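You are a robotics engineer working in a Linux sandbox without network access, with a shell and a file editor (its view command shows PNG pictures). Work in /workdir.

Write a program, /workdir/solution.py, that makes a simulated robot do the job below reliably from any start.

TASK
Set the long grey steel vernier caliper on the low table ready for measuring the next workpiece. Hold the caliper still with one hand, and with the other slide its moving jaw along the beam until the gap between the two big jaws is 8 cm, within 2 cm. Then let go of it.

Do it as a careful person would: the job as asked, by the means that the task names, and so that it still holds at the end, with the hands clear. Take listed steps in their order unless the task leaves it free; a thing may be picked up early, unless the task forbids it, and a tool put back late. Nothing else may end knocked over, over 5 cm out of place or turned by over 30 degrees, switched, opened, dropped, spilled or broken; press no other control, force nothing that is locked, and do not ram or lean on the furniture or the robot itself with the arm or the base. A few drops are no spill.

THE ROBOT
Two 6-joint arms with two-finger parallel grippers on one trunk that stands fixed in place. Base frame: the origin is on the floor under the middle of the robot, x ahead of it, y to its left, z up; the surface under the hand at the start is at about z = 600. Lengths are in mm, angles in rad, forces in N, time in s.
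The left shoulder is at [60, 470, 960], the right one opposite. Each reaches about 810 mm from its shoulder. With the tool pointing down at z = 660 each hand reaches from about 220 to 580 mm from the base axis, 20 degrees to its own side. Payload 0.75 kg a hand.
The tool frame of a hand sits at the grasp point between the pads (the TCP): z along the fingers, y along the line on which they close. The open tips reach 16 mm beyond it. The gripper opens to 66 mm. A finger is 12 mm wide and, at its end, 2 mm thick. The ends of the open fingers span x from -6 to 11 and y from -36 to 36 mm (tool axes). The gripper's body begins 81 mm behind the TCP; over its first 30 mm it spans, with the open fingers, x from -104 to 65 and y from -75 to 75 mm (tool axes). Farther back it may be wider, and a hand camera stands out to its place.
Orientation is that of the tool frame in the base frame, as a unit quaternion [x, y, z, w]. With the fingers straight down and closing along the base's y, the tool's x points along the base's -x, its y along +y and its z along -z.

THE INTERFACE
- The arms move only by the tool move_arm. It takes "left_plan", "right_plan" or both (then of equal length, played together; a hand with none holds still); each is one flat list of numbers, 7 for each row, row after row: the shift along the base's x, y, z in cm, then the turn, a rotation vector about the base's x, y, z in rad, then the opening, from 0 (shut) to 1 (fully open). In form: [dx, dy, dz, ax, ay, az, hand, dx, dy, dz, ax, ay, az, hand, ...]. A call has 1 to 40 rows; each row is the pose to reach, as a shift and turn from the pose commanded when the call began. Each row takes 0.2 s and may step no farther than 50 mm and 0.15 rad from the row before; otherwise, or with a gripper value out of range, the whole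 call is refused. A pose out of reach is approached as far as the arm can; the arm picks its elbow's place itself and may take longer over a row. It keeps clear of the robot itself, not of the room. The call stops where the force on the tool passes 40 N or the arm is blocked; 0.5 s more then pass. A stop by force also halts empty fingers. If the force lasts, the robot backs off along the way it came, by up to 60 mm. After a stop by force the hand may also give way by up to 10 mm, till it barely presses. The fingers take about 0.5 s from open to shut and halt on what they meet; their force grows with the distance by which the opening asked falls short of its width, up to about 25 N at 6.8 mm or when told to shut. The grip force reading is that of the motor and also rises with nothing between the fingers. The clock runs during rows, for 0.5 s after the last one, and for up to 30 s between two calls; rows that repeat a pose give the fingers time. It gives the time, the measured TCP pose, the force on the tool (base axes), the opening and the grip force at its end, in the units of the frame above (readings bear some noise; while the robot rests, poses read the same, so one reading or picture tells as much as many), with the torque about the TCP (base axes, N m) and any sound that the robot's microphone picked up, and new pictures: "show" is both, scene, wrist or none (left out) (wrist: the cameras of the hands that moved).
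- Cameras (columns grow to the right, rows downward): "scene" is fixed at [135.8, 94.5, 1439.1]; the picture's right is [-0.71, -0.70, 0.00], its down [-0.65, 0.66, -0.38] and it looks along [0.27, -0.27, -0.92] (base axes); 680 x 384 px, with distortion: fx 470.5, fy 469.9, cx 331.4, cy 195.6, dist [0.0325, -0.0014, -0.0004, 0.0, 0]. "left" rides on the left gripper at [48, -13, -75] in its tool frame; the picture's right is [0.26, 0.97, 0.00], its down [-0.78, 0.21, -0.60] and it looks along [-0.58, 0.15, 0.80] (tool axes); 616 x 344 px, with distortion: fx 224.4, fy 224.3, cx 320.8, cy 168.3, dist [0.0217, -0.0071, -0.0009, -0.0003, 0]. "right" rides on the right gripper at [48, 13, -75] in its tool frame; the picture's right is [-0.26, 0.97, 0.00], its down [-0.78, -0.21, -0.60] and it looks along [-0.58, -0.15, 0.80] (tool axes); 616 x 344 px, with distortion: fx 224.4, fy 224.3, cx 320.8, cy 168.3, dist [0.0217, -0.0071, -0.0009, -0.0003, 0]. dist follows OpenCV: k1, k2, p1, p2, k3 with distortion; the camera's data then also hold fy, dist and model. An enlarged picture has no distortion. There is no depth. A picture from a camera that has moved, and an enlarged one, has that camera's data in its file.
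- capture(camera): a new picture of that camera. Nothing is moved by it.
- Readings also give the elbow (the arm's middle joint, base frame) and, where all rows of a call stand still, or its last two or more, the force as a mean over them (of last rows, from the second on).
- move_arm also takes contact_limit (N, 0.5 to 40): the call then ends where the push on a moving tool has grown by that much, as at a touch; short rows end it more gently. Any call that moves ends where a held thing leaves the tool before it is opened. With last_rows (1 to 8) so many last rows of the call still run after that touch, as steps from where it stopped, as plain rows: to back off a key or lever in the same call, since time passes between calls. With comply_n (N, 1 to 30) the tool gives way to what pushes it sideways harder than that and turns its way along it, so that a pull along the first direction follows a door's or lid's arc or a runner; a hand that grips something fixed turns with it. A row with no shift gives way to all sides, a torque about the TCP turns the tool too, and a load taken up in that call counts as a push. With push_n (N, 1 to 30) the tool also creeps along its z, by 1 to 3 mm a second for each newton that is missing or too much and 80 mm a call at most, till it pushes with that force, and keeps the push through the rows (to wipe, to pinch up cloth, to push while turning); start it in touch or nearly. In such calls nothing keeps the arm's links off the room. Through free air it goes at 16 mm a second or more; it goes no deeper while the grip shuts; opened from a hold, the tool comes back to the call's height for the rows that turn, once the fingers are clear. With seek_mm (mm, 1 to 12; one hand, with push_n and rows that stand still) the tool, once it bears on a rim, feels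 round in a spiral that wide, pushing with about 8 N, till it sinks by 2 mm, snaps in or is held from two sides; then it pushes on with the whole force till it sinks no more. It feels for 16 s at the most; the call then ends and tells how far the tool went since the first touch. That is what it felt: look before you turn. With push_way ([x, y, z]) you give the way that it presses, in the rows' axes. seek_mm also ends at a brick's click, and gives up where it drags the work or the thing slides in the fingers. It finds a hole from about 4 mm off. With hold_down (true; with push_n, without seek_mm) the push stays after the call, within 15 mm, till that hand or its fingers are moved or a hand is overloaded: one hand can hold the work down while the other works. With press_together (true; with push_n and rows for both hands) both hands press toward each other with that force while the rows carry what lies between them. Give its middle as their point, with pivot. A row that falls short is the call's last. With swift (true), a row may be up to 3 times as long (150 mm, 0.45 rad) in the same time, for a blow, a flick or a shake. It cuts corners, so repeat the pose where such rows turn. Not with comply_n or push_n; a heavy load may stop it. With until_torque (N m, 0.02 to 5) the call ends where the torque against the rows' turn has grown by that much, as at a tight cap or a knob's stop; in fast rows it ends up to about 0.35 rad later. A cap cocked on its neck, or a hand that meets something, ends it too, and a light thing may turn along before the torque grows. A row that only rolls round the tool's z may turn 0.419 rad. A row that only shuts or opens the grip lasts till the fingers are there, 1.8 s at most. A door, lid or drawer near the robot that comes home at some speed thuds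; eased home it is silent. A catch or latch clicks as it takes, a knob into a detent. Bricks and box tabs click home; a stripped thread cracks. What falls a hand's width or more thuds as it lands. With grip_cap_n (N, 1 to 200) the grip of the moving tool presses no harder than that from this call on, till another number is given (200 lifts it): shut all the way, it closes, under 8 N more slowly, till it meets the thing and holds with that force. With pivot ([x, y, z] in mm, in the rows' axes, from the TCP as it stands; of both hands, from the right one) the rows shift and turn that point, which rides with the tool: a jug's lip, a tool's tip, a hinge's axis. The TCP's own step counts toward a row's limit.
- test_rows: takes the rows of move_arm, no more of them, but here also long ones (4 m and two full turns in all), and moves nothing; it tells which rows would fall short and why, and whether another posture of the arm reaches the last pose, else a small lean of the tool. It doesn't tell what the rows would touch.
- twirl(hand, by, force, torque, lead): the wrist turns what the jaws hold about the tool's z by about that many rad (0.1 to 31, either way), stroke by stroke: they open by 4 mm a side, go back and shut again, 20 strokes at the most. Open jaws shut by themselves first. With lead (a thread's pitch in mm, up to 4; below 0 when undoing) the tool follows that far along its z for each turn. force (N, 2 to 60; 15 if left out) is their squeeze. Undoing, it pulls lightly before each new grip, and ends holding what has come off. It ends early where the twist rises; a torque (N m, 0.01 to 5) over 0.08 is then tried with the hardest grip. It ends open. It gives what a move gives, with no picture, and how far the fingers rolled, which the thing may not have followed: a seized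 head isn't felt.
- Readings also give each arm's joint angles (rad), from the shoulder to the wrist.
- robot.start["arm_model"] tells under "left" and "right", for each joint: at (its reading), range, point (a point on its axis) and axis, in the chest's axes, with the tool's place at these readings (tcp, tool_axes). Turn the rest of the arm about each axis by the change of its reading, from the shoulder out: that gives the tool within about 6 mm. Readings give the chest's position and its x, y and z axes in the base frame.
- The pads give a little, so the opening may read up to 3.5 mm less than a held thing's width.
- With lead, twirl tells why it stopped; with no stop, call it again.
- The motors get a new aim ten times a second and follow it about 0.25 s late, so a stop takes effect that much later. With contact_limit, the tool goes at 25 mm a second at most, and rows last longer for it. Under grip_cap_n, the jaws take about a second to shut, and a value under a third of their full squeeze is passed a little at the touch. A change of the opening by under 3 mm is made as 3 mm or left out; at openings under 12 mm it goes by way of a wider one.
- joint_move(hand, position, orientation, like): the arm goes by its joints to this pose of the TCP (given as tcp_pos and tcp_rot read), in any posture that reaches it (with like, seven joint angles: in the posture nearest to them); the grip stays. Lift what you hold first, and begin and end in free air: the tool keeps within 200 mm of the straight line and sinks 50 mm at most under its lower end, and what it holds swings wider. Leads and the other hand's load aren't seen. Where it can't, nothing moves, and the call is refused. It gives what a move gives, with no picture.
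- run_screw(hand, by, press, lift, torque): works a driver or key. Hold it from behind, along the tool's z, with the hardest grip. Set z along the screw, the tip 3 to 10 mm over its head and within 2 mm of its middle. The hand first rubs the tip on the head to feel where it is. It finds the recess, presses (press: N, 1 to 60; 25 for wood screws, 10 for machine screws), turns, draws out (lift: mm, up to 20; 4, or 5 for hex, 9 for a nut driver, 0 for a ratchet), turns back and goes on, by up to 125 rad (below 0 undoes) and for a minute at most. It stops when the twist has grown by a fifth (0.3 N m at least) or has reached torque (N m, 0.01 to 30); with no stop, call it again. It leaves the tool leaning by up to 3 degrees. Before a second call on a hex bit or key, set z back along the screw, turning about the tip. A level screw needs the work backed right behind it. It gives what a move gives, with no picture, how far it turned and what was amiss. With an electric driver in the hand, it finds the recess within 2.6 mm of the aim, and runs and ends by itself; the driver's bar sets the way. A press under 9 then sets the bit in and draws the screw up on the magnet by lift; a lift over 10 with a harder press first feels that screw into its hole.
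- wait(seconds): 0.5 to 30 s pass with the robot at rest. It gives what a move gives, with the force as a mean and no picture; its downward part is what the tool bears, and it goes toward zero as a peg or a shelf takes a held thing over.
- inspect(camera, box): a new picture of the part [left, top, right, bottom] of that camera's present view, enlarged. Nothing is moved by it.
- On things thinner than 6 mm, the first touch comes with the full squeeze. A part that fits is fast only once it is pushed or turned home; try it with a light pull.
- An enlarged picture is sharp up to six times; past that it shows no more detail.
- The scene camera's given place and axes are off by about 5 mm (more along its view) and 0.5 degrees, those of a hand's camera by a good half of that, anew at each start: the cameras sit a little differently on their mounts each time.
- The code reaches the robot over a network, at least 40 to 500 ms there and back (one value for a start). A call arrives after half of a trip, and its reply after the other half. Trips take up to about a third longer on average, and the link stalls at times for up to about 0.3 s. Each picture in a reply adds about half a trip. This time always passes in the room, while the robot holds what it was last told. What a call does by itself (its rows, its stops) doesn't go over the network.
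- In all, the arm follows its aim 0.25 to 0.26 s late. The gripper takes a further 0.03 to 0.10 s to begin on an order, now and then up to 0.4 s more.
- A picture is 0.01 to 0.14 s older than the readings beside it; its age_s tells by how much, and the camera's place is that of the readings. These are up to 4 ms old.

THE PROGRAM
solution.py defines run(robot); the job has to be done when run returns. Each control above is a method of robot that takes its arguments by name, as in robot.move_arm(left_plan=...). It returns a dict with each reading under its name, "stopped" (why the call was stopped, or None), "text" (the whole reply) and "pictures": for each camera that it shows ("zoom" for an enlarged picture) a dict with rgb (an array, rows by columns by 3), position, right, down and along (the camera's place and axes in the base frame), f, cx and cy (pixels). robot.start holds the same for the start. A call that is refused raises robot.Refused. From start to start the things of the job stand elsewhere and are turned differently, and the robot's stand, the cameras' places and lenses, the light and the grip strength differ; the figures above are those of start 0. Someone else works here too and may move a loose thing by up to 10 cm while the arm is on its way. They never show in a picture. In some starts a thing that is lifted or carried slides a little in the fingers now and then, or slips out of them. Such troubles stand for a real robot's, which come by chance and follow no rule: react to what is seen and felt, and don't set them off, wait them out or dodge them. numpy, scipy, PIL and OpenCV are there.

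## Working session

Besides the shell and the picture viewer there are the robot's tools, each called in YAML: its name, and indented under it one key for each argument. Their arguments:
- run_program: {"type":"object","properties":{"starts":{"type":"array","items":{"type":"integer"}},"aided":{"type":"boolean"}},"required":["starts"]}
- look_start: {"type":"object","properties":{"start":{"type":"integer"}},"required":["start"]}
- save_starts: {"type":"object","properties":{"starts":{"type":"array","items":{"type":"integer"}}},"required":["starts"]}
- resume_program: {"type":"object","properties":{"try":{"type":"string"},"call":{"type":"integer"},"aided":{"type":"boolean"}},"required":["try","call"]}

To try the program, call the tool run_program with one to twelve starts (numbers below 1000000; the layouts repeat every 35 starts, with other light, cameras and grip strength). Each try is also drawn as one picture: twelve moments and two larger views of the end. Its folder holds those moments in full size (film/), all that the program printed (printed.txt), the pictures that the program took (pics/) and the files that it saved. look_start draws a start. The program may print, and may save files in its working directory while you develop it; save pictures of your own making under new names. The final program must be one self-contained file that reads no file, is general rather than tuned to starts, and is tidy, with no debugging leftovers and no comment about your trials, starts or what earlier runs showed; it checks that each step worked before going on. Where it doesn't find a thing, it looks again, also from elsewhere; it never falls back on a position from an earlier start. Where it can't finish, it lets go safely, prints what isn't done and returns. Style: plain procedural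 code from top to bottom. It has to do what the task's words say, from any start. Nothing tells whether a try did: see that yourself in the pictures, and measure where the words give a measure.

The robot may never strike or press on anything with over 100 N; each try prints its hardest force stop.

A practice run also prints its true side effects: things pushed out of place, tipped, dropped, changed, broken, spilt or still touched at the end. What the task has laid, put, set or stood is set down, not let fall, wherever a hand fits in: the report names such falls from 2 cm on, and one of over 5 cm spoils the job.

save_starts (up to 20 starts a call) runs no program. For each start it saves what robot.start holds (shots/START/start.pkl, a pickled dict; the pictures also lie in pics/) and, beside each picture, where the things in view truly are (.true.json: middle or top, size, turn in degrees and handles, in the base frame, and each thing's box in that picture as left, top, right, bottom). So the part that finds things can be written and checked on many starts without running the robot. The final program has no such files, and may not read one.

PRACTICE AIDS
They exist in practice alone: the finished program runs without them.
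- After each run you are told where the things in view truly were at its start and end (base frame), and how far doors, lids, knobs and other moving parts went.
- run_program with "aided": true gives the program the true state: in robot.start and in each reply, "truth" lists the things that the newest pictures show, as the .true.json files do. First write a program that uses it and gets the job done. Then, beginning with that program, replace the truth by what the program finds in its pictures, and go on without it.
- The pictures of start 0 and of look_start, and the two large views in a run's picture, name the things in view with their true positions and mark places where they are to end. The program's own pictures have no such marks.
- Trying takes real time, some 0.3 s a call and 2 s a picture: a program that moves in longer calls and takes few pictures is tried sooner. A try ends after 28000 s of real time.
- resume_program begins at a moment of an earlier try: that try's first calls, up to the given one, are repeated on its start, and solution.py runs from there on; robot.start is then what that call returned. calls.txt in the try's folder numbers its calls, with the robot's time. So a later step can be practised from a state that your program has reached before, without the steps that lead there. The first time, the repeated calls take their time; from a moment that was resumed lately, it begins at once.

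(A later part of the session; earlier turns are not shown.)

```bash
cd /workdir; cat dev/log.sh; ls runs | tail -40; dev/log.sh runs/009_start10 | head -150
```

```text
#!/bin/bash
sed -e "s/('TRUE', /T/; s/'tilt', //; s/(the readings are from after the stop).*//; s/  */ /g" $1/dbg.txt | cut -c1-230
002_start5
003_start5
004_start5
005_start5
006_start1
006_start4
007_start1
008_start4
008_start5
009_start0
009_start10
009_start11
009_start15
009_start2
009_start8
010_start11
011_start11
012_start11
013_start11
014_start11
015_start4
016_start4
017_start4
018_start11
019_start11
020_start5
021_start5
022_start11
 6.1 left d [ 5. 243.2 13. ] [-0.6 -1. 29.7] -> [397.7 372.5 818.2] F [14.7, -5.1, -5.7] w 66.0 T[482.0, -69.0], 162.0, 0, [600.0, 607.0], 2.0) 
 6.1 right d [ -22.3 -133.6 -39. ] [ 0.5 -0.9 -16.7] -> [ 397.6 -373.1 816.5] F [13.9, 4.9, -5.2] w 66.0 T[482.0, -69.0], 162.0, 0, [600.0, 607.0], 2.0) 
 scene ([484.5, -72.3, 600.8], [162.5, 0.0, 0.0], 'gap 3.2 match 0.83 n 347') T[482.0, -69.0], 162.0, 0, [600.0, 607.0], 2.0)
 found scene ([483.3, -71.0, 602.6], [162.5, 0.1, 0.0], 'gap 2.2 match 0.86 n 367')
 goal [352.6 197.1 252.6] dist 176.6
 GRASP right 205 [12. -5.] 0
 18.3 right d [ -95.3 347.9 -140.4] [ 1.2 -13.3 -5. ] -> [305.9 -33.3 684.1] F [-5.7, -13.7, 8.1] w 43.0 T[482.0, -69.0], 162.0, 0, [600.0, 607.0], 2.0) 
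 19.6 right d [-17. 15. -9.3] [ 0. -0.6 3.3] -> [288.7 -18.5 674.1] F [-5.0, -13.4, 7.5] w 43.0 T[482.0, -69.0], 162.0, 0, [600.0, 607.0], 2.0) 
 sight ([484.7, -56.9, 606.8], [165.0, 0.0, 1.3], 'gap 2.7 match 0.83 n 190')
 search ([486.9, -57.4, 606.2], [165.0, 0.3, 1.3], 'gap 3.0 match 0.79 n 186')
 21.9 right d [ -4.3 14. -27.9] [0.3 1.8 3.1] -> [283.7 -5.1 645.8] F [-5.7, -16.0, 9.5] w 43.0 T[482.0, -69.0], 162.0, 0, [600.0, 607.0], 2.0) 
 23.0 right d [ 0.7 0.6 -8.6] [ 0. -0.1 0. ] -> [283.7 -4. 637.3] F [-6.4, -15.1, 9.1] w 43.0 T[482.0, -69.0], 162.0, 0, [600.0, 607.0], 2.0) 
 sight ([482.2, -55.8, 609.3], [165.1, 1.2, 2.2], 'gap 2.1 match 0.66 n 209')
 search ([486.3, -56.7, 607.5], [165.2, 1.0, 1.9], 'gap 2.9 match 0.66 n 210')
 24.6 right d [-1.4 0.3 -3.5] [-1. 0.1 0. ] -> [283.9 -2.6 633.2] F [-5.6, -18.7, 8.3] w 43.0 T[482.0, -69.0], 162.0, 0, [600.0, 607.0], 2.0) 
 25.8 right d [-1.6 -0.8 -3.5] [-0.4 0.3 -0.3] -> [282.8 -3.5 629.3] F [-5.9, -17.4, 9.3] w 43.0 T[482.0, -69.0], 162.0, 0, [600.0, 607.0], 2.0) 
 26.9 right d [-0.7 -0.1 -3.5] [-0.1 0.2 -0.2] -> [281.8 -3.9 625.8] F [-5.7, -16.7, 9.5] w 43.0 T[482.0, -69.0], 162.0, 0, [600.0, 607.0], 2.0) 
 28.0 right d [ 0.1 0.2 -3.5] [ 0.1 0. -0. ] -> [281.1 -4.3 622.5] F [-4.6, -15.3, 10.1] w 43.0 T[482.0, -69.0], 162.0, 0, [600.0, 607.0], 2.0) 
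 29.2 right d [ 0. 0. -2.] [ 0. -0. 0.] -> [281.1 -4. 621.5] F [-5.1, -17.0, 10.7] w 43.0 T[482.0, -69.0], 162.0, 0, [600.0, 607.0], 2.0) 
 30.3 right d [ 0. 0. -2.] [ 0. -0. 0.] -> [280.8 -4.5 619.1] F [-5.6, -14.7, 10.0] w 43.0 T[482.0, -69.0], 162.0, 0, [600.0, 607.0], 2.0) 
 31.4 right d [ 0. 0. -2.] [ 0. -0. 0.] -> [280.9 -3.7 617.3] F [-5.9, -15.4, 10.0] w 43.2 T[482.0, -69.0], 162.0, 0, [600.0, 607.0], 2.0) 
 32.6 right d [ 0. 0. -2.] [ 0. -0. 0.] -> [281.1 -3.4 617.3] F [-6.6, -17.8, 15.0] w 43.6 T[482.0, -69.0], 162.0, 0, [600.0, 607.0], 2.0) 
 33.8 right d [0. 0. 7.] [0. 0. 0.] -> [281. -3.5 617.3] F [2.6, 8.9, -1.2] w 43.3 T[482.0, -69.0], 162.0, 0, [600.0, 607.0], 2.0) 
 sight ([480.6, -55.1, 609.9], [165.1, 1.4, 2.7], 'gap 1.5 match 0.63 n 201')
 search ([485.1, -56.1, 608.3], [165.2, 1.0, 2.3], 'gap 2.4 match 0.63 n 203')
 miss [-0.7 0.2 0.1] [ 0.1 -0.1 -0.2] stalls 1
 35.8 right d [0 0 0] [0. 0. 0.] -> [280.7 -4.2 617.2] F [3.2, 3.9, 0.1] w 16.5 T[483.0, -68.0], 163.0, 0, [599.0, 608.0], 2.0) 
 37.9 right d [-6.1 -1.6 4. ] [ 0. 0. 10.] -> [275.7 -7.8 616.4] F [6.6, 15.4, -5.6] w 16.4 T[485.0, -43.0], 171.0, 1, [598.0, 609.0], 2.0) 
 40.2 right d [-5.4 -0. 4.8] [ 0.1 -0.4 10.5] -> [269.8 -11.3 616.3] F [6.8, 16.9, -8.2] w 16.4 T[482.0, -7.0], -178.0, 1, [598.0, 608.0], 2.0) 
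 42.4 right d [-2. 1.5 4.9] [ 0.8 -0.3 10.1] -> [264.1 -11.7 616.5] F [4.9, 15.4, -10.2] w 16.4 T[473.0, 26.0], -169.0, 1, [598.0, 609.0], 1.9) 
 44.5 right d [3. 0.2 4.7] [ 0.3 -0.7 10.1] -> [264.6 -13.1 618. ] F [6.3, 16.5, -12.8] w 16.4 T[462.0, 63.0], -158.0, 1, [600.0, 610.0], 1.9) 
 46.8 right d [3.5 0.6 3.2] [ 0.2 -0.6 9.7] -> [269.7 -10.2 624.5] F [1.9, 1.7, 0.7] w 0.0 T[457.0, 77.0], -154.0, 0, [600.0, 607.0], 2.0) stopped in row 6 (right hand): the held thing left the tool; the commanded pose is now the 
 SETBACK a move was stopped: stopped in row 6 (right hand): the held thing left the tool; the commanded pose is now the measured one
 48.1 right d [0. 0. 0.] [0. 0. 0.] -> [269.4 -10.7 624.4] F [-2.6, -8.7, 2.1] w 26.0 T[457.0, 77.0], -154.0, 0, [600.0, 607.0], 2.0) 
 49.6 right d [ 0.3 0.5 21.6] [ 0.1 -0.1 0. ] -> [267. -14.4 633.4] F [5.5, 13.5, -13.1] w 26.0 T[457.0, 77.0], -154.0, 0, [600.0, 607.0], 2.0) 
 51.4 right d [ 2.7 4.2 37.6] [ 0.9 -0.4 -0.2] -> [269.7 -8.4 670.7] F [5.4, 12.4, -12.6] w 26.0 T[457.0, 77.0], -154.0, 0, [600.0, 607.0], 2.0) 
 60.0 left d [ 2.6 2. -1.3] [-0.1 0.1 0.7] -> [398.5 375. 822. ] F [-9.9, 2.7, 1.1] w 66.0 T[457.0, 77.0], -154.0, 0, [600.0, 607.0], 2.0) 
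 60.0 right d [ 135.1 -350.3 143.8] [ -5.1 11. -53.9] -> [ 406.4 -346.6 824.7] F [11.9, 5.1, -7.1] w 66.0 T[457.0, 77.0], -154.0, 0, [600.0, 607.0], 2.0) 
 61.3 left d [ 0.1 0.1 -0.1] [-0. 0. 0.] -> [398.7 375. 822.1] F [-8.3, 1.3, 0.9] w 66.0 T[457.0, 77.0], -154.0, 0, [600.0, 607.0], 2.0) 
 61.3 right d [ -4.8 -17.3 5.5] [ 0.1 0.6 -2.8] -> [ 402.1 -364.5 830.6] F [13.4, 4.9, -8.3] w 66.0 T[457.0, 77.0], -154.0, 0, [600.0, 607.0], 2.0) 
 scene ([459.1, 73.5, 600.5], [-154.2, -0.0, -0.0], 'gap 2.7 match 0.74 n 309') T[457.0, 77.0], -154.0, 0, [600.0, 607.0], 2.0)
 found scene ([457.0, 73.5, 601.9], [-154.4, 0.1, -0.0], 'gap 1.7 match 0.84 n 357')
 goal [ 401.4 201.1 -104.4] dist 108.0
 GRASP left 125 [ 0. 10.] 0
 72.5 left d [ -55.7 -353. -156.3] [-9. -4.6 -4.5] -> [345. 30.2 663.1] F [-7.9, 14.3, 9.5] w 43.0 T[457.0, 77.0], -154.0, 0, [600.0, 607.0], 2.0) 
 sight ([464.8, 69.7, 604.1], [-161.3, -3.2, 0.4], 'gap 0.7 match 0.93 n 251')
 74.5 left d [ 0.8 1.2 -17. ] [ 2.3 1.4 -7.3] -> [344.1 27.9 647.2] F [-12.6, 16.3, 9.0] w 43.0 T[520.0, 33.0], -160.0, 0, [599.0, 608.0], -0.0) 
 75.8 left d [ 1.7 3.5 -10.1] [ 0.6 0.3 -0.1] -> [345.2 31. 636.6] F [-11.9, 17.7, 9.6] w 43.0 T[532.0, 2.0], -167.0, 0, [600.0, 607.0], 0.0) 
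 sight ([468.4, 66.3, 604.2], [-163.2, -3.3, 0.5], 'gap 0.7 match 0.00 n 0')
 search ([498.2, 77.6, 600.1], [-165.4, 0.0, 0.0], 'gap 0.7 match 0.00 n 0')
 SETBACK the caliper is not where it was seen
 77.6 left d [0. 0. 0.] [0. 0. 0.] -> [345.6 31.1 636.6] F [-3.2, 4.2, 4.8] w 66.0 T[532.0, 2.0], -167.0, 0, [600.0, 607.0], 0.0) 
 78.7 left d [-0.4 -0.1 9.4] [-0.1 0.1 0.1] -> [343.6 33.3 635.1] F [7.5, -11.0, -7.4] w 66.0 T[532.0, 2.0], -167.0, 0, [600.0, 607.0], 0.0) 
 80.4 left d [ 1.6 -2.3 35.9] [-0.3 -0.4 0.1] -> [344.8 34.4 661. ] F [11.6, -15.6, -13.6] w 66.0 T[532.0, 2.0], -167.0, 0, [600.0, 607.0], 0.0) 
 87.8 left d [ 55.2 341.6 159. ] [ 4.5 2.9 38.6] -> [402.7 366.2 834.1] F [15.6, -4.2, -7.3] w 66.0 T[532.0, 2.0], -167.0, 0, [600.0, 607.0], 0.0) 
 87.8 right d [ -0.4 -9.7 -12.2] [ 0.4 1.1 -2.5] -> [ 403.7 -374.5 831.3] F [1.3, 2.8, 6.7] w 66.0 T[532.0, 2.0], -167.0, 0, [600.0, 607.0], 0.0) 
 scene ([535.1, -2.7, 600.2], [-167.3, -0.0, -0.0], 'gap 0.6 match 0.86 n 360') T[532.0, 2.0], -167.0, 0, [600.0, 607.0], 0.0)
 found scene ([533.1, -2.0, 601.7], [-167.4, -0.2, -0.0], 'gap 0.0 match 0.97 n 406')
 goal [ 413.8 216.3 -107.4] dist 149.1
 GRASP right 285 [0. 0.] 0
 99.7 right d [-148.7 310.2 -165.3] [-0.9 1.1 37.4] -> [253.8 -70.9 660.7] F [-5.5, -11.5, 9.0] w 43.0 T[532.0, 2.0], -167.0, 0, [600.0, 607.0], 0.0) 
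 sight ([529.2, 13.2, 609.9], [-164.8, 2.6, 1.7], 'gap 0.0 match 0.82 n 250')
 search ([547.5, 17.7, 602.2], [-164.9, 0.9, -0.5], 'gap 2.3 match 0.72 n 221')
 101.6 right d [ 0.4 9.7 -16.1] [-1.8 -1. 3. ] -> [254.9 -60. 646. ] F [-6.8, -14.0, 7.9] w 43.0 T[532.0, 2.0], -167.0, 0, [600.0, 607.0], 0.0) 
 103.0 right d [ -0.7 -1.2 -10.4] [-0.4 0.1 0.3] -> [254.2 -62. 635.7] F [-5.2, -13.2, 7.7] w 43.0 T[532.0, 2.0], -167.0, 0, [600.0, 607.0], 0.0) 
 sight ([529.8, 14.2, 610.1], [-164.7, 2.4, 1.9], 'gap 0.2 match 0.80 n 292')
 search ([530.2, 14.4, 610.0], [-164.7, 2.1, 2.1], 'gap 1.4 match 0.78 n 286')
 104.6 right d [ 0.6 1.2 -3.5] [ 0.4 -0. -0. ] -> [253.5 -61.5 632.1] F [-5.5, -12.7, 9.8] w 43.0 T[532.0, 2.0], -167.0, 0, [600.0, 607.0], 0.0) 
 105.7 right d [ 1.1 0.8 -3.5] [ 0.4 -0. -0.2] -> [254. -59.1 628.7] F [-6.7, -11.0, 9.3] w 43.0 T[532.0, 2.0], -167.0, 0, [600.0, 607.0], 0.0) 
 106.9 right d [ 0.7 -1.1 -3.5] [-0.2 -0.1 -0.2] -> [255.1 -59.9 625.4] F [-6.0, -12.4, 9.9] w 43.0 T[532.0, 2.0], -167.0, 0, [600.0, 607.0], 0.0) 
 108.0 right d [-0.1 -0.5 -3.5] [-0. 0.2 0.2] -> [254.7 -60. 621.1] F [-4.9, -10.7, 8.0] w 43.0 T[532.0, 2.0], -167.0, 0, [600.0, 607.0], 0.0) 
 109.1 right d [ 0. -0. -2.] [0. 0. 0.] -> [254.2 -61.1 619.3] F [-5.9, -11.0, 9.7] w 43.0 T[532.0, 2.0], -167.0, 0, [600.0, 607.0], 0.0) 
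 110.3 right d [ 0. 0. -2.] [ 0. -0. 0.] -> [254.1 -61.5 617.1] F [-6.1, -12.3, 10.4] w 43.0 T[532.0, 2.0], -167.0, 0, [600.0, 607.0], 0.0) 
 111.4 right d [ 0. 0. -2.] [ 0. -0. 0.] -> [254.1 -61.6 615.3] F [-5.8, -12.3, 9.5] w 43.0 T[532.0, 2.0], -167.0, 0, [600.0, 607.0], 0.0) 
 112.5 right d [ 0. 0. -2.] [ 0. -0. 0.] -> [254.4 -61.4 614.8] F [-6.7, -13.1, 13.2] w 42.6 T[532.0, 2.0], -167.0, 0, [600.0, 607.0], 0.0) 
 113.7 right d [ 0. 0. -2.] [ 0. -0. -0.] -> [254.5 -61.2 614.7] F [-7.8, -17.3, 17.0] w 42.2 T[532.0, 2.0], -167.0, 0, [600.0, 607.0], 0.0) 
 114.8 right d [0. 0. 7.8] [0. 0. 0.] -> [254.5 -61.4 614.7] F [-0.3, 1.2, 3.0] w 42.6 T[532.0, 2.0], -167.0, 0, [600.0, 607.0], 0.0) 
 sight ([529.3, 14.9, 610.9], [-164.7, 3.4, 2.3], 'gap 0.4 match 0.88 n 242')
 miss [ 0.5 1.1 -0.6] [-0.8 -0.2 0.2] stalls 2
 116.8 right d [0 0 0] [0. 0. 0.] -> [254.5 -61.5 614.8] F [0.5, 2.3, 0.6] w 16.4 T[532.0, 1.0], -167.0, 0, [600.0, 607.0], 0.0) 
 118.7 right d [ 2.6 -3.4 4. ] [-0. -0. 7.5] -> [256.7 -65.7 614.7] F [7.3, 15.2, -6.8] w 16.5 T[528.0, 20.0], -162.0, 0, [600.0, 607.0], 0.0) 
 120.8 right d [ 5.1 -1.9 4.1] [-0. -0.4 8.7] -> [259.2 -71.5 614.7] F [6.0, 13.9, -10.0] w 16.5 T[514.0, 56.0], -153.0, 0, [600.0, 607.0], -0.0) 
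 122.8 right d [9.3 2.2 4.1] [ 0.6 -0.4 7.2] -> [266.2 -74.9 615. ] F [-3.4, -5.6, -5.8] w 16.5 T[503.0, 82.0], -146.0, 0, [600.0, 608.0], 0.0) 
 124.9 right d [10.9 5.2 3.8] [ 0.8 -0.6 7.6] -> [275.8 -69.4 618.9] F [0.2, 1.2, -7.8] w 17.3 T[488.0, 119.0], -138.0, 0, [600.0, 607.0], 0.0) 
 SETBACK a grip was lost
 126.2 right d [0. 0. 0.] [0. 0. 0.] -> [276.6 -68.8 619.2] F [0.4, 4.0, -8.1] w 43.4 T[488.0, 120.0], -138.0, 0, [600.0, 607.0], 0.0) 
 127.8 right d [-0.8 -0.6 26.8] [-0.2 0.2 -0.1] -> [278.3 -64.3 645.5] F [6.6, 12.4, -13.7] w 43.4 T[488.0, 120.0], -138.0, 0, [600.0, 607.0], 0.0) 
 129.4 right d [-2.5 -5.1 25.5] [-0.6 0.2 -0.1] -> [276.7 -68.1 670.8] F [6.3, 13.3, -12.8] w 43.4 T[488.0, 120.0], -138.0, 0, [600.0, 607.0], 0.0) 
 136.9 left d [ -1.5 8.3 -17.4] [0.5 1. 1. ] -> [404.2 373.7 828.4] F [-3.6, -0.2, 4.2] w 66.0 T[488.0, 120.0], -138.0, 0, [600.0, 607.0], 0.0) 
 136.9 right d [ 123.3 -307.9 149.2] [ 2.6 0.5 -49.9] -> [ 402.4 -368.2 830.3] F [13.4, 4.3, -7.6] w 66.0 T[488.0, 120.0], -138.0, 0, [600.0, 607.0], 0.0) 
 scene ([489.1, 118.7, 600.3], [-137.3, -0.1, -0.0], 'gap 0.3 match 0.92 n 386') T[488.0, 120.0], -138.0, 0, [600.0, 607.0], 0.0)
 found scene ([487.2, 118.3, 600.5], [-137.6, -0.1, -0.0], 'gap 0.0 match 0.98 n 406')
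 goal [ 444.8 195.9 -117.6] dist 57.0
 GRASP right 245 [12. 5.] 0
 149.3 right d [ -71.6 294.1 -145. ] [ -1.7 -11.7 40.4] -> [331.4 -79.6 691.6] F [-5.5, -9.0, 7.7] w 43.0 T[488.0, 120.0], -138.0, 0, [600.0, 607.0], 0.0) 
 151.0 right d [-26.8 26.8 -18.5] [ 0.2 -0.9 6.2] -> [305. -52.5 673.5] F [-4.6, -13.5, 7.5] w 43.0 T[488.0, 120.0], -138.0, 0, [600.0, 607.0], 0.0) 
 sight ([480.5, 131.5, 603.4], [-135.2, 0.2, 0.7], 'gap 0.2 match 0.82 n 186')
 search ([484.6, 135.0, 601.8], [-135.3, 0.5, 0.4], 'gap 0.5 match 0.81 n 191')
 153.2 right d [ -0.8 10.9 -29.3] [-0.8 0.2 2.4] -> [304.9 -42.8 643.5] F [-5.4, -13.0, 9.3] w 43.0 T[488.0, 120.0], -138.0, 0, [600.0, 607.0], 0.0) 
 154.3 right d [-0.7 1.2 -8.3] [-0.1 -0.1 0.3] -> [304.3 -40.8 636. ] F [-5.2, -13.4, 9.2] w 43.0 T[488.0, 120.0], -138.0, 0, [600.0, 607.0], 0.0) 
 sight ([463.7, 118.9, 610.4], [-134.5, 1.6, 3.1], 'gap 1.1 match 0.76 n 244')
 search ([469.8, 124.2, 608.8], [-134.7, 3.2, 2.5], 'gap 5.9 match 0.75 n 249')
 156.3 right d [-11.6 -12.3 -3.5] [-0.7 -0.7 0.5] -> [292.8 -54.4 625.8] F [5.0, 8.7, -4.1] w 43.0 T[488.0, 120.0], -138.0, 0, [600.0, 607.0], 0.0) 
 157.4 right d [-2.4 -1.4 -3.5] [ 0.1 -0.4 0.1] -> [290.5 -54.3 624.6] F [4.0, 7.8, -2.8] w 43.0 T[488.0, 120.0], -138.0, 0, [600.0, 607.0], 0.0) 
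 158.6 right d [-0.6 -1.5 -3.5] [-0.1 -0. -0.1] -> [290.6 -53.1 624.9] F [3.1, 3.4, 1.2] w 43.0 T[488.0, 120.0], -138.0, 0, [600.0, 607.0], 0.0) 
 159.7 right d [0. 0. 3.] [0. 0. 0.] -> [290. -53.8 624.4] F [3.3, 5.8, -2.5] w 43.0 T[488.0, 120.0], -138.0, 0, [600.0, 607.0], 0.0) 
 sight ([464.3, 122.9, 608.4], [-134.4, 1.5, 2.3], 'gap 1.2 match 0.75 n 268')
 search ([474.8, 133.8, 608.2], [-134.3, -2.4, 2.2], 'gap 4.1 match 0.66 n 248')
 miss [0.9 0.8 9.2] [ 0.1 0.4 -0. ] stalls 2
 161.8 right d [0 0 0] [0. 0. 0.] -> [288.8 -56.1 623.2] F [3.7, 8.5, -3.5] w 0.0 T[488.0, 120.0], -138.0, 0, [600.0, 607.0], 0.0) 
 SETBACK the grip missed
 163.1 right d [0. 0. 0.] [0. 0. 0.] -> [288.5 -56.4 623.1] F [1.3, 3.6, -2.7] w 26.0 T[488.0, 120.0], -138.0, 0, [600.0, 607.0], 0.0) 
 164.7 right d [ 0.3 0.3 22.9] [-0. -0. 0.3] -> [285.9 -60.9 634.5] F [6.0, 11.8, -14.7] w 26.0 T[488.0, 119.0], -138.0, 0, [600.0, 607.0], -0.0) 
 166.4 right d [ 2.9 4.8 36.5] [ 1. -0.7 -0.3] -> [289.6 -54.4 670.6] F [7.0, 12.9, -13.2] w 26.0 T[488.0, 119.0], -138.0, 0, [600.0, 607.0], -0.0) 
 175.0 left d [-2.4 1.3 -5. ] [0.2 0.9 0.2] -> [401.4 375.1 822.9] F [-2.6, 0.8, 5.1] w 66.0 T[488.0, 119.0], -138.0, 0, [600.0, 607.0], -0.0) 
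 175.0 right d [ 117.4 -287.3 135.3] [ 3.1 12.2 -61.4] -> [ 408.2 -332.6 813.4] F [12.7, 7.2, -7.3] w 66.0 T[488.0, 119.0], -138.0, 0, [600.0, 607.0], -0.0) 
 176.9 left d [-0.3 0.2 -0.7] [0. 0.1 0. ] -> [400.5 375.3 821.4] F [-3.5, 0.9, 1.6] w 66.0 T[488.0, 119.0], -138.0, 0, [600.0, 607.0], -0.0) 
 176.9 right d [ -7. -34.3 14.1] [ 1.4 1.4 -7.7] -> [ 401.6 -365.9 828.7] F [14.4, 5.3, -6.2] w 66.0 T[488.0, 119.0], -138.0, 0, [600.0, 607.0], -0.0) 
 scene ([489.1, 118.5, 600.4], [-137.3, -0.0, -0.0], 'gap 0.2 match 0.92 n 382') T[488.0, 119.0], -138.0, 0, [600.0, 607.0], -0.0)
 found scene ([487.2, 118.3, 600.4], [-137.4, -0.1, -0.0], 'gap 0.0 match 0.98 n 409')
 goal [ 384.7 195.8 -117.4] dist 82.7
 GRASP right 205 [12. 0.] 0
 189.0 right d [ -66.9 344.1 -161.8] [ 2.7 -11.5 65.4] -> [336. -29. 672.7] F [-7.2, -13.8, 8.8] w 43.0 T[488.0, 119.0], -138.0, 0, [600.0, 607.0], -0.0) 
 sight ([483.3, 128.3, 602.5], [-135.3, 1.4, -0.1], 'gap 1.5 match 0.86 n 216')
 191.0 right d [ -0.1 11.8 -25.9] [-1.6 -1.8 2.8] -> [335.1 -17.7 647.5] F [-7.5, -15.0, 9.6] w 43.0 T[488.0, 119.0], -138.0, 0, [600.0, 607.0], -0.0) 
 192.1 right d [ 0.8 0.5 -9.7] [-0.3 0.2 -0.3] -> [336.6 -15.3 638.1] F [-8.2, -16.2, 9.0] w 43.0 T[488.0, 119.0], -138.0, 0, [600.0, 607.0], -0.0) 
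 sight ([472.7, 120.8, 607.8], [-135.0, 2.6, 2.1], 'gap 2.6 match 0.70 n 201')
 search ([491.1, 137.8, 599.5], [-135.3, 0.3, -0.5], 'gap 2.7 match 0.73 n 235')
 193.7 right d [ 5.8 5.9 -3.5] [ 0.6 0.7 -0.2] -> [340.1 -8.2 634.6] F [-10.2, -15.2, 9.0] w 43.0 T[488.0, 119.0], -138.0, 0, [600.0, 607.0], -0.0) 
 194.9 right d [ 3. 0.2 -3.5] [ 0. 0. -0.1] -> [342.8 -8.5 630.6] F [-10.7, -16.4, 9.2] w 43.0 T[488.0, 119.0], -138.0, 0, [600.0, 607.0], -0.0) 
 196.0 right d [ 0.9 0.5 -3.5] [ 0.1 0.2 -0. ] -> [343.5 -7.4 627.7] F [-10.7, -17.0, 9.2] w 43.0 T[488.0, 119.0], -138.0, 0, [600.0, 607.0], -0.0) 
 197.2 right d [ 0.3 -0.4 -3.5] [ 0.1 0.2 -0. ] -> [344.2 -7.7 624.5] F [-6.5, -11.4, 8.3] w 43.0 T[488.0, 119.0], -138.0, 0, [600.0, 607.0], -0.0) 
 198.3 right d [-0. -0. -2.] [ 0. -0. 0.] -> [344.5 -8.3 622.3] F [-7.1, -10.6, 8.7] w 43.0 T[488.0, 119.0], -138.0, 0, [600.0, 607.0], -0.0) 
 199.4 right d [-0. 0. -2.] [ 0. -0. 0.] -> [344.1 -9.3 619.5] F [-8.2, -13.2, 9.5] w 43.0 T[488.0, 119.0], -138.0, 0, [600.0, 607.0], -0.0) 
 200.6 right d [-0. 0. -2.] [ 0. -0. 0.] -> [344.3 -9.4 617.7] F [-7.8, -10.9, 8.7] w 43.0 T[488.0, 119.0], -138.0, 0, [600.0, 607.0], -0.0) 
 201.7 right d [-0. 0. -2.] [ 0. -0. 0.] -> [344.2 -9.3 616.4] F [-9.9, -15.8, 11.7] w 43.0 T[488.0, 119.0], -138.0, 0, [600.0, 607.0], -0.0) 
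 202.8 right d [-0. 0. -2.] [ 0. -0. 0.] -> [344.4 -9.1 616.4] F [-13.5, -21.3, 16.3] w 43.2 T[488.0, 119.0], -138.0, 0, [600.0, 607.0], -0.0) 
 204.0 right d [0. 0. 7.5] [0. 0. 0.] -> [344.4 -9.1 616.4] F [4.2, 8.7, 0.6] w 43.0 T[488.0, 119.0], -138.0, 0, [600.0, 607.0], -0.0) 
 sight ([490.5, 138.1, 602.2], [-135.0, -2.3, 0.8], 'gap 3.9 match 0.65 n 204')
 search ([491.1, 138.8, 602.4], [-135.0, -2.3, 0.8], 'gap 4.7 match 0.64 n 200')
 miss [0.3 0.2 0. ] [ 2.5 -0.4 -0.6] stalls 1
 206.0 right d [0 0 0] [0. 0. 0.] -> [344.4 -9.5 616.3] F [0.0, 1.4, -0.5] w 16.5 T[488.0, 120.0], -137.0, 0, [600.0, 607.0], -0.0) 
 207.6 right d [-10.3 7. 4. ] [-0. -0. 4.] -> [339.8 -7.4 615.9] F [11.2, 13.6, -5.6] w 16.5 T[480.0, 126.0], -135.0, 0, [600.0, 607.0], -0.0) 
 209.3 right d [-15.8 12. 4.4] [ 0.1 -0.1 5.1] -> [319.9 1.5 615.8] F [-2.1, -6.0, -0.8] w 16.5 T[447.0, 147.0], -130.0, 0, [600.0, 607.0], -0.0) 
 210.8 right d [-5.9 10.4 4.5] [ 0.9 -0.4 4. ] -> [310.3 10.3 617.4] F [-4.4, -10.1, -0.4] w 16.5 T[426.0, 164.0], -126.0, 0, [600.0, 610.0], -0.0) 
 212.4 right d [-6.3 9. 2.9] [ 0.5 -0.4 3.5] -> [305.4 17.5 619.9] F [-3.5, -8.0, -0.7] w 16.5 T[410.0, 179.0], -122.0, 1, [600.0, 614.0], -0.0) 
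 213.9 right d [-11.1 9.4 0.4] [-0.2 -0.2 4. ] -> [295.3 30.2 624.7] F [-5.1, -10.2, 0.7] w 16.4 T[389.0, 199.0], -118.0, 3, [600.0, 622.0], -0.0) 
 215.0 right d [-1. -3.3 -4.4] [-0.8 0.1 0.2] -> [295.5 31. 626. ] F [-7.6, -15.7, 5.9] w 16.4 T[388.0, 200.0], -118.0, 3, [600.0, 624.0], -0.0) 
 216.4 right d [0. 0. 0.] [0. 0. 0.] -> [296.1 32.5 627.2] F [-3.2, -8.4, 4.0] w 42.4 T[388.0, 200.0], -118.0, 0, [600.0, 607.0], -0.0) 
 217.7 right d [-0.6 -1.5 18.8] [-0.2 0.1 -0.2] -> [293.2 26.3 630.6] F [7.7, 17.1, -14.7] w 42.4 T[388.0, 200.0], -118.0, 0, [600.0, 607.0], -0.0) 
```

```bash
cd /workdir; sed -n 292,420p dev/src.py
```

```text
def find_anywhere(pic, tilt):
    """The best fit on the whole table, whatever the gap."""
    points = outline(0, 3.0)
    places = search(pic, points[points[:, 6] == 0], np.array([380.0, 0.0]), 330, np.radians(range(0, 360, 2)), 3.0)
    tried, fits = [], []
    for place in places:
        if len(tried) < 4 and all(abs(wrap(place[2] - yaw)) > 0.15 for yaw in tried):
            tried.append(place[2])
            fits.append(refine(pic, *frame(place), likely_gap(pic, *frame(place)), tilt))
    return max(fits, key=lambda fit: fit.count)


def bare_table(pic, fit):
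    """A map, in 5 mm cells, of the table's free top (with the caliper's own place) and of what is in the way."""
    xs, ys = np.arange(0, 800, 5.0), np.arange(-500, 500, 5.0)
    logs = np.log(from_above(pic, cv2.GaussianBlur(np.float32(pic['rgb']), (0, 0), 2.0), xs, ys, TABLE_Z) + 2)
    warmth, redness = logs[..., 0] - logs[..., 2], logs[..., 0] + logs[..., 2] - 2 * logs[..., 1]
    own = np.zeros(warmth.shape, np.uint8)
    for shape, _, _, rides in PARTS:
        corners = fit.origin + (np.array(shape) + [fit.gap * rides, 0]) @ fit.axes[:, :2].T
        cv2.fillPoly(own, [np.rint((corners[:, :2] - [xs[0], ys[0]]) / 5).astype(np.int32)], 1)
    near = cv2.dilate(own, np.ones((7, 7))) > 0
    head = np.hypot(*np.meshgrid(xs - fit.origin[0], ys - fit.origin[1])) < 100
    table = head & ~near & (cv2.dilate(own, np.ones((11, 11))) > 0)
    warm = warmth > (np.median(warmth[table]) + np.median(warmth[own > 0])) / 2
    redness -= np.median(redness[table])
    top = cv2.medianBlur(np.uint8(warm & (redness > -0.07) & (redness < 0.25) | near), 5) > 0
    taken = ~top & (redness > -0.07) & (cv2.erode(from_above(pic, pic['clear'], xs, ys, TABLE_Z), np.ones((3, 3))) > 0)
    taken[:, xs < 280] = taken[:, xs == 280]    # nearer than this, the robot's own base is in the picture
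    return top, cv2.dilate(np.uint8(taken), np.ones((7, 7))) > 0


# ---------------------------------------------------------------- planning

def misfit(places, gap, table):
    """How many points of the caliper would lack the table under them or touch other things."""
    top, taken = table

    def looked_up(image, points):
        origin, axes = frame(places)
        spots = origin[..., None, :2] + np.array(points, float) @ axes[..., :2, :2].swapaxes(-1, -2)
        return map_coordinates(np.uint8(image), [spots[..., 1] / 5 + 100, spots[..., 0] / 5], order=0) > 0

    bearing = [(10, 20), (10, -50), (90, 25), (90, -25), (150 + gap / 3, 0)]
    rim = [*product((0, 30 + gap), (35, 0, -40, -75)), *product(range(60, 310, 40), (-20, 20))]
    return (~looked_up(top, bearing)).sum(-1) + looked_up(taken, rim).sum(-1)


def distance(place, other):
    """How far apart two places are: the middle's shift, with a degree of turn counted as 1.7 mm."""
    middles = [p[..., :2] + MIDDLE_U * turn(2, p[..., 2])[..., :2, 0] for p in (place, other)]
    return np.hypot(np.linalg.norm(middles[0] - middles[1], axis=-1), 100 * wrap(place[..., 2] - other[..., 2]))


def between(place, other, share):
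    yaw = place[..., 2] + share * wrap(other[..., 2] - place[..., 2])
    middles = [p[..., :2] + MIDDLE_U * turn(2, p[..., 2])[..., :2, 0] for p in (place, other)]
    middle = middles[0] + share * (middles[1] - middles[0])
    return np.concatenate([middle - MIDDLE_U * turn(2, yaw)[..., :2, 0], yaw[..., None]], -1)


def places_around(place, shifts, turns):
    offsets = np.array(list(product(shifts, shifts, np.radians(turns))))
    yaw = place[2] + offsets[:, 2]
    middle = place[:2] + MIDDLE_U * turn(2, place[2])[:2, 0] + offsets[:, :2]
    return np.c_[middle - MIDDLE_U * turn(2, yaw)[:, :2, 0], yaw]


def grips(hand, u, v, width, pitches, rolls, flips):
    return [Grip(hand, u, v, width, *rest) for rest in product(np.radians(pitches), np.radians(rolls), flips)]


def awkwardness(grip):
    return 30 * grip.pitch ** 2 + 1.8 * grip.width * (grip.roll * 4.0) ** 2


def plan_job(places, gap, need):
    """For each place: the best pair of holding and sliding grips, and its merit (-inf if there is none)."""
    merit, pairs = np.full(len(places), -np.inf), np.empty(len(places), object)
    for slider, holder in (('right', 'left'), ('left', 'right')):
        slides = []
        for grip in grips(slider, BLOCK_U + gap, BLOCK_V, BLOCK_WIDTH, (-30, -20, -10, 0), (-4, 0, 4), (0,)):
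            spare = np.minimum(grip_room(places, grip), grip_room(places, grip._replace(u=BLOCK_U + GOAL_GAP)))
            slides.append((grip, spare))
        open_to = np.flatnonzero(np.max([spare for _, spare in slides], 0) >= need)
        for hold in grips(holder, TAIL_U, 0, BEAM_WIDTH, (-10, 0, 10, 20, 30), (-7, 0, 7), (0, 1)):
            hold_spare = np.zeros(len(places))
            hold_spare[open_to] = grip_room(places[open_to], hold)
            for slide, slide_spare in slides:
                spare = np.minimum(hold_spare, slide_spare)
                value = np.minimum(spare, AMPLE_ROOM + 10) - awkwardness(hold) - awkwardness(slide)
                better = np.flatnonzero((spare >= need) & (value > merit))
                if len(better):
                    better = better[hands_apart(places[better], hold, slide) >= 28]
                    merit[better] = value[better]
                    for i in better:
                        pairs[i] = (hold, slide)
    return merit, pairs


def hands_apart(places, hold, slide):
    """The least distance between the two arms, with the slider at its farthest."""
    slide = slide._replace(u=max(slide.u, BLOCK_U + GOAL_GAP))
    holding = arm_balls(hold.hand, *grip_pose(*frame(places), hold))
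    least = []
    for lift in (0, HOVER):
        sliding = arm_balls(slide.hand, *grip_pose(*frame(places), slide, lift))
        gaps = np.linalg.norm(holding[..., None, :] - sliding[..., None, :, :], axis=-1) - RADII[:, None] - RADII
        least.append(gaps.min((-1, -2)))
    return np.minimum(*least)


def plan_shift(place, gap, goals, merit, table, failed):
    """The grip on the bare beam and the goal that serve best for drawing the caliper over the table."""
    spots = [u for u in range(45, 290, 20) if u > gap + 120 or u < gap - 10]
    choices = [grip for hand in SHOULDER for u in spots
               for grip in grips(hand, u, 0, BEAM_WIDTH, (-25, -12, 0, 12, 25), (-10, -5, 0, 5, 10), (0, 1))]
    choices = [(min(spare, AMPLE_ROOM) - awkwardness(grip) - 0.06 * abs(grip.u - 110) - 8 * grip.flip
                - 8 * sum(old.hand == grip.hand and abs(old.u - grip.u) < 30 for old in failed), grip)
               for grip in choices for spare in [grip_room(place, grip)] if spare >= LEAST_ROOM]
    merit = merit - 12 * sum(misfit(between(place, goals, share), gap, table) for share in (0.2, 0.4, 0.6, 0.8))
    order = np.argsort(-merit)[:min(300, np.isfinite(merit).sum())]
    best = (-np.inf, None, None)
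    for value, grip in sorted(choices, key=lambda choice: -choice[0])[:150] if len(order) else []:
        way = np.array([between(place, goals[order], share) for share in (0.25, 0.5, 0.75, 1.0)])
        spares = grip_room(way, grip).min(0)
        rolls = arm_angles(grip.hand, *grip_pose(*frame(way), grip))[..., 5]
        first_roll = arm_angles(grip.hand, *grip_pose(*frame(place), grip))[5]
        unbroken = np.abs(np.diff(rolls, axis=0, prepend=first_roll)).max(0) < np.pi
```

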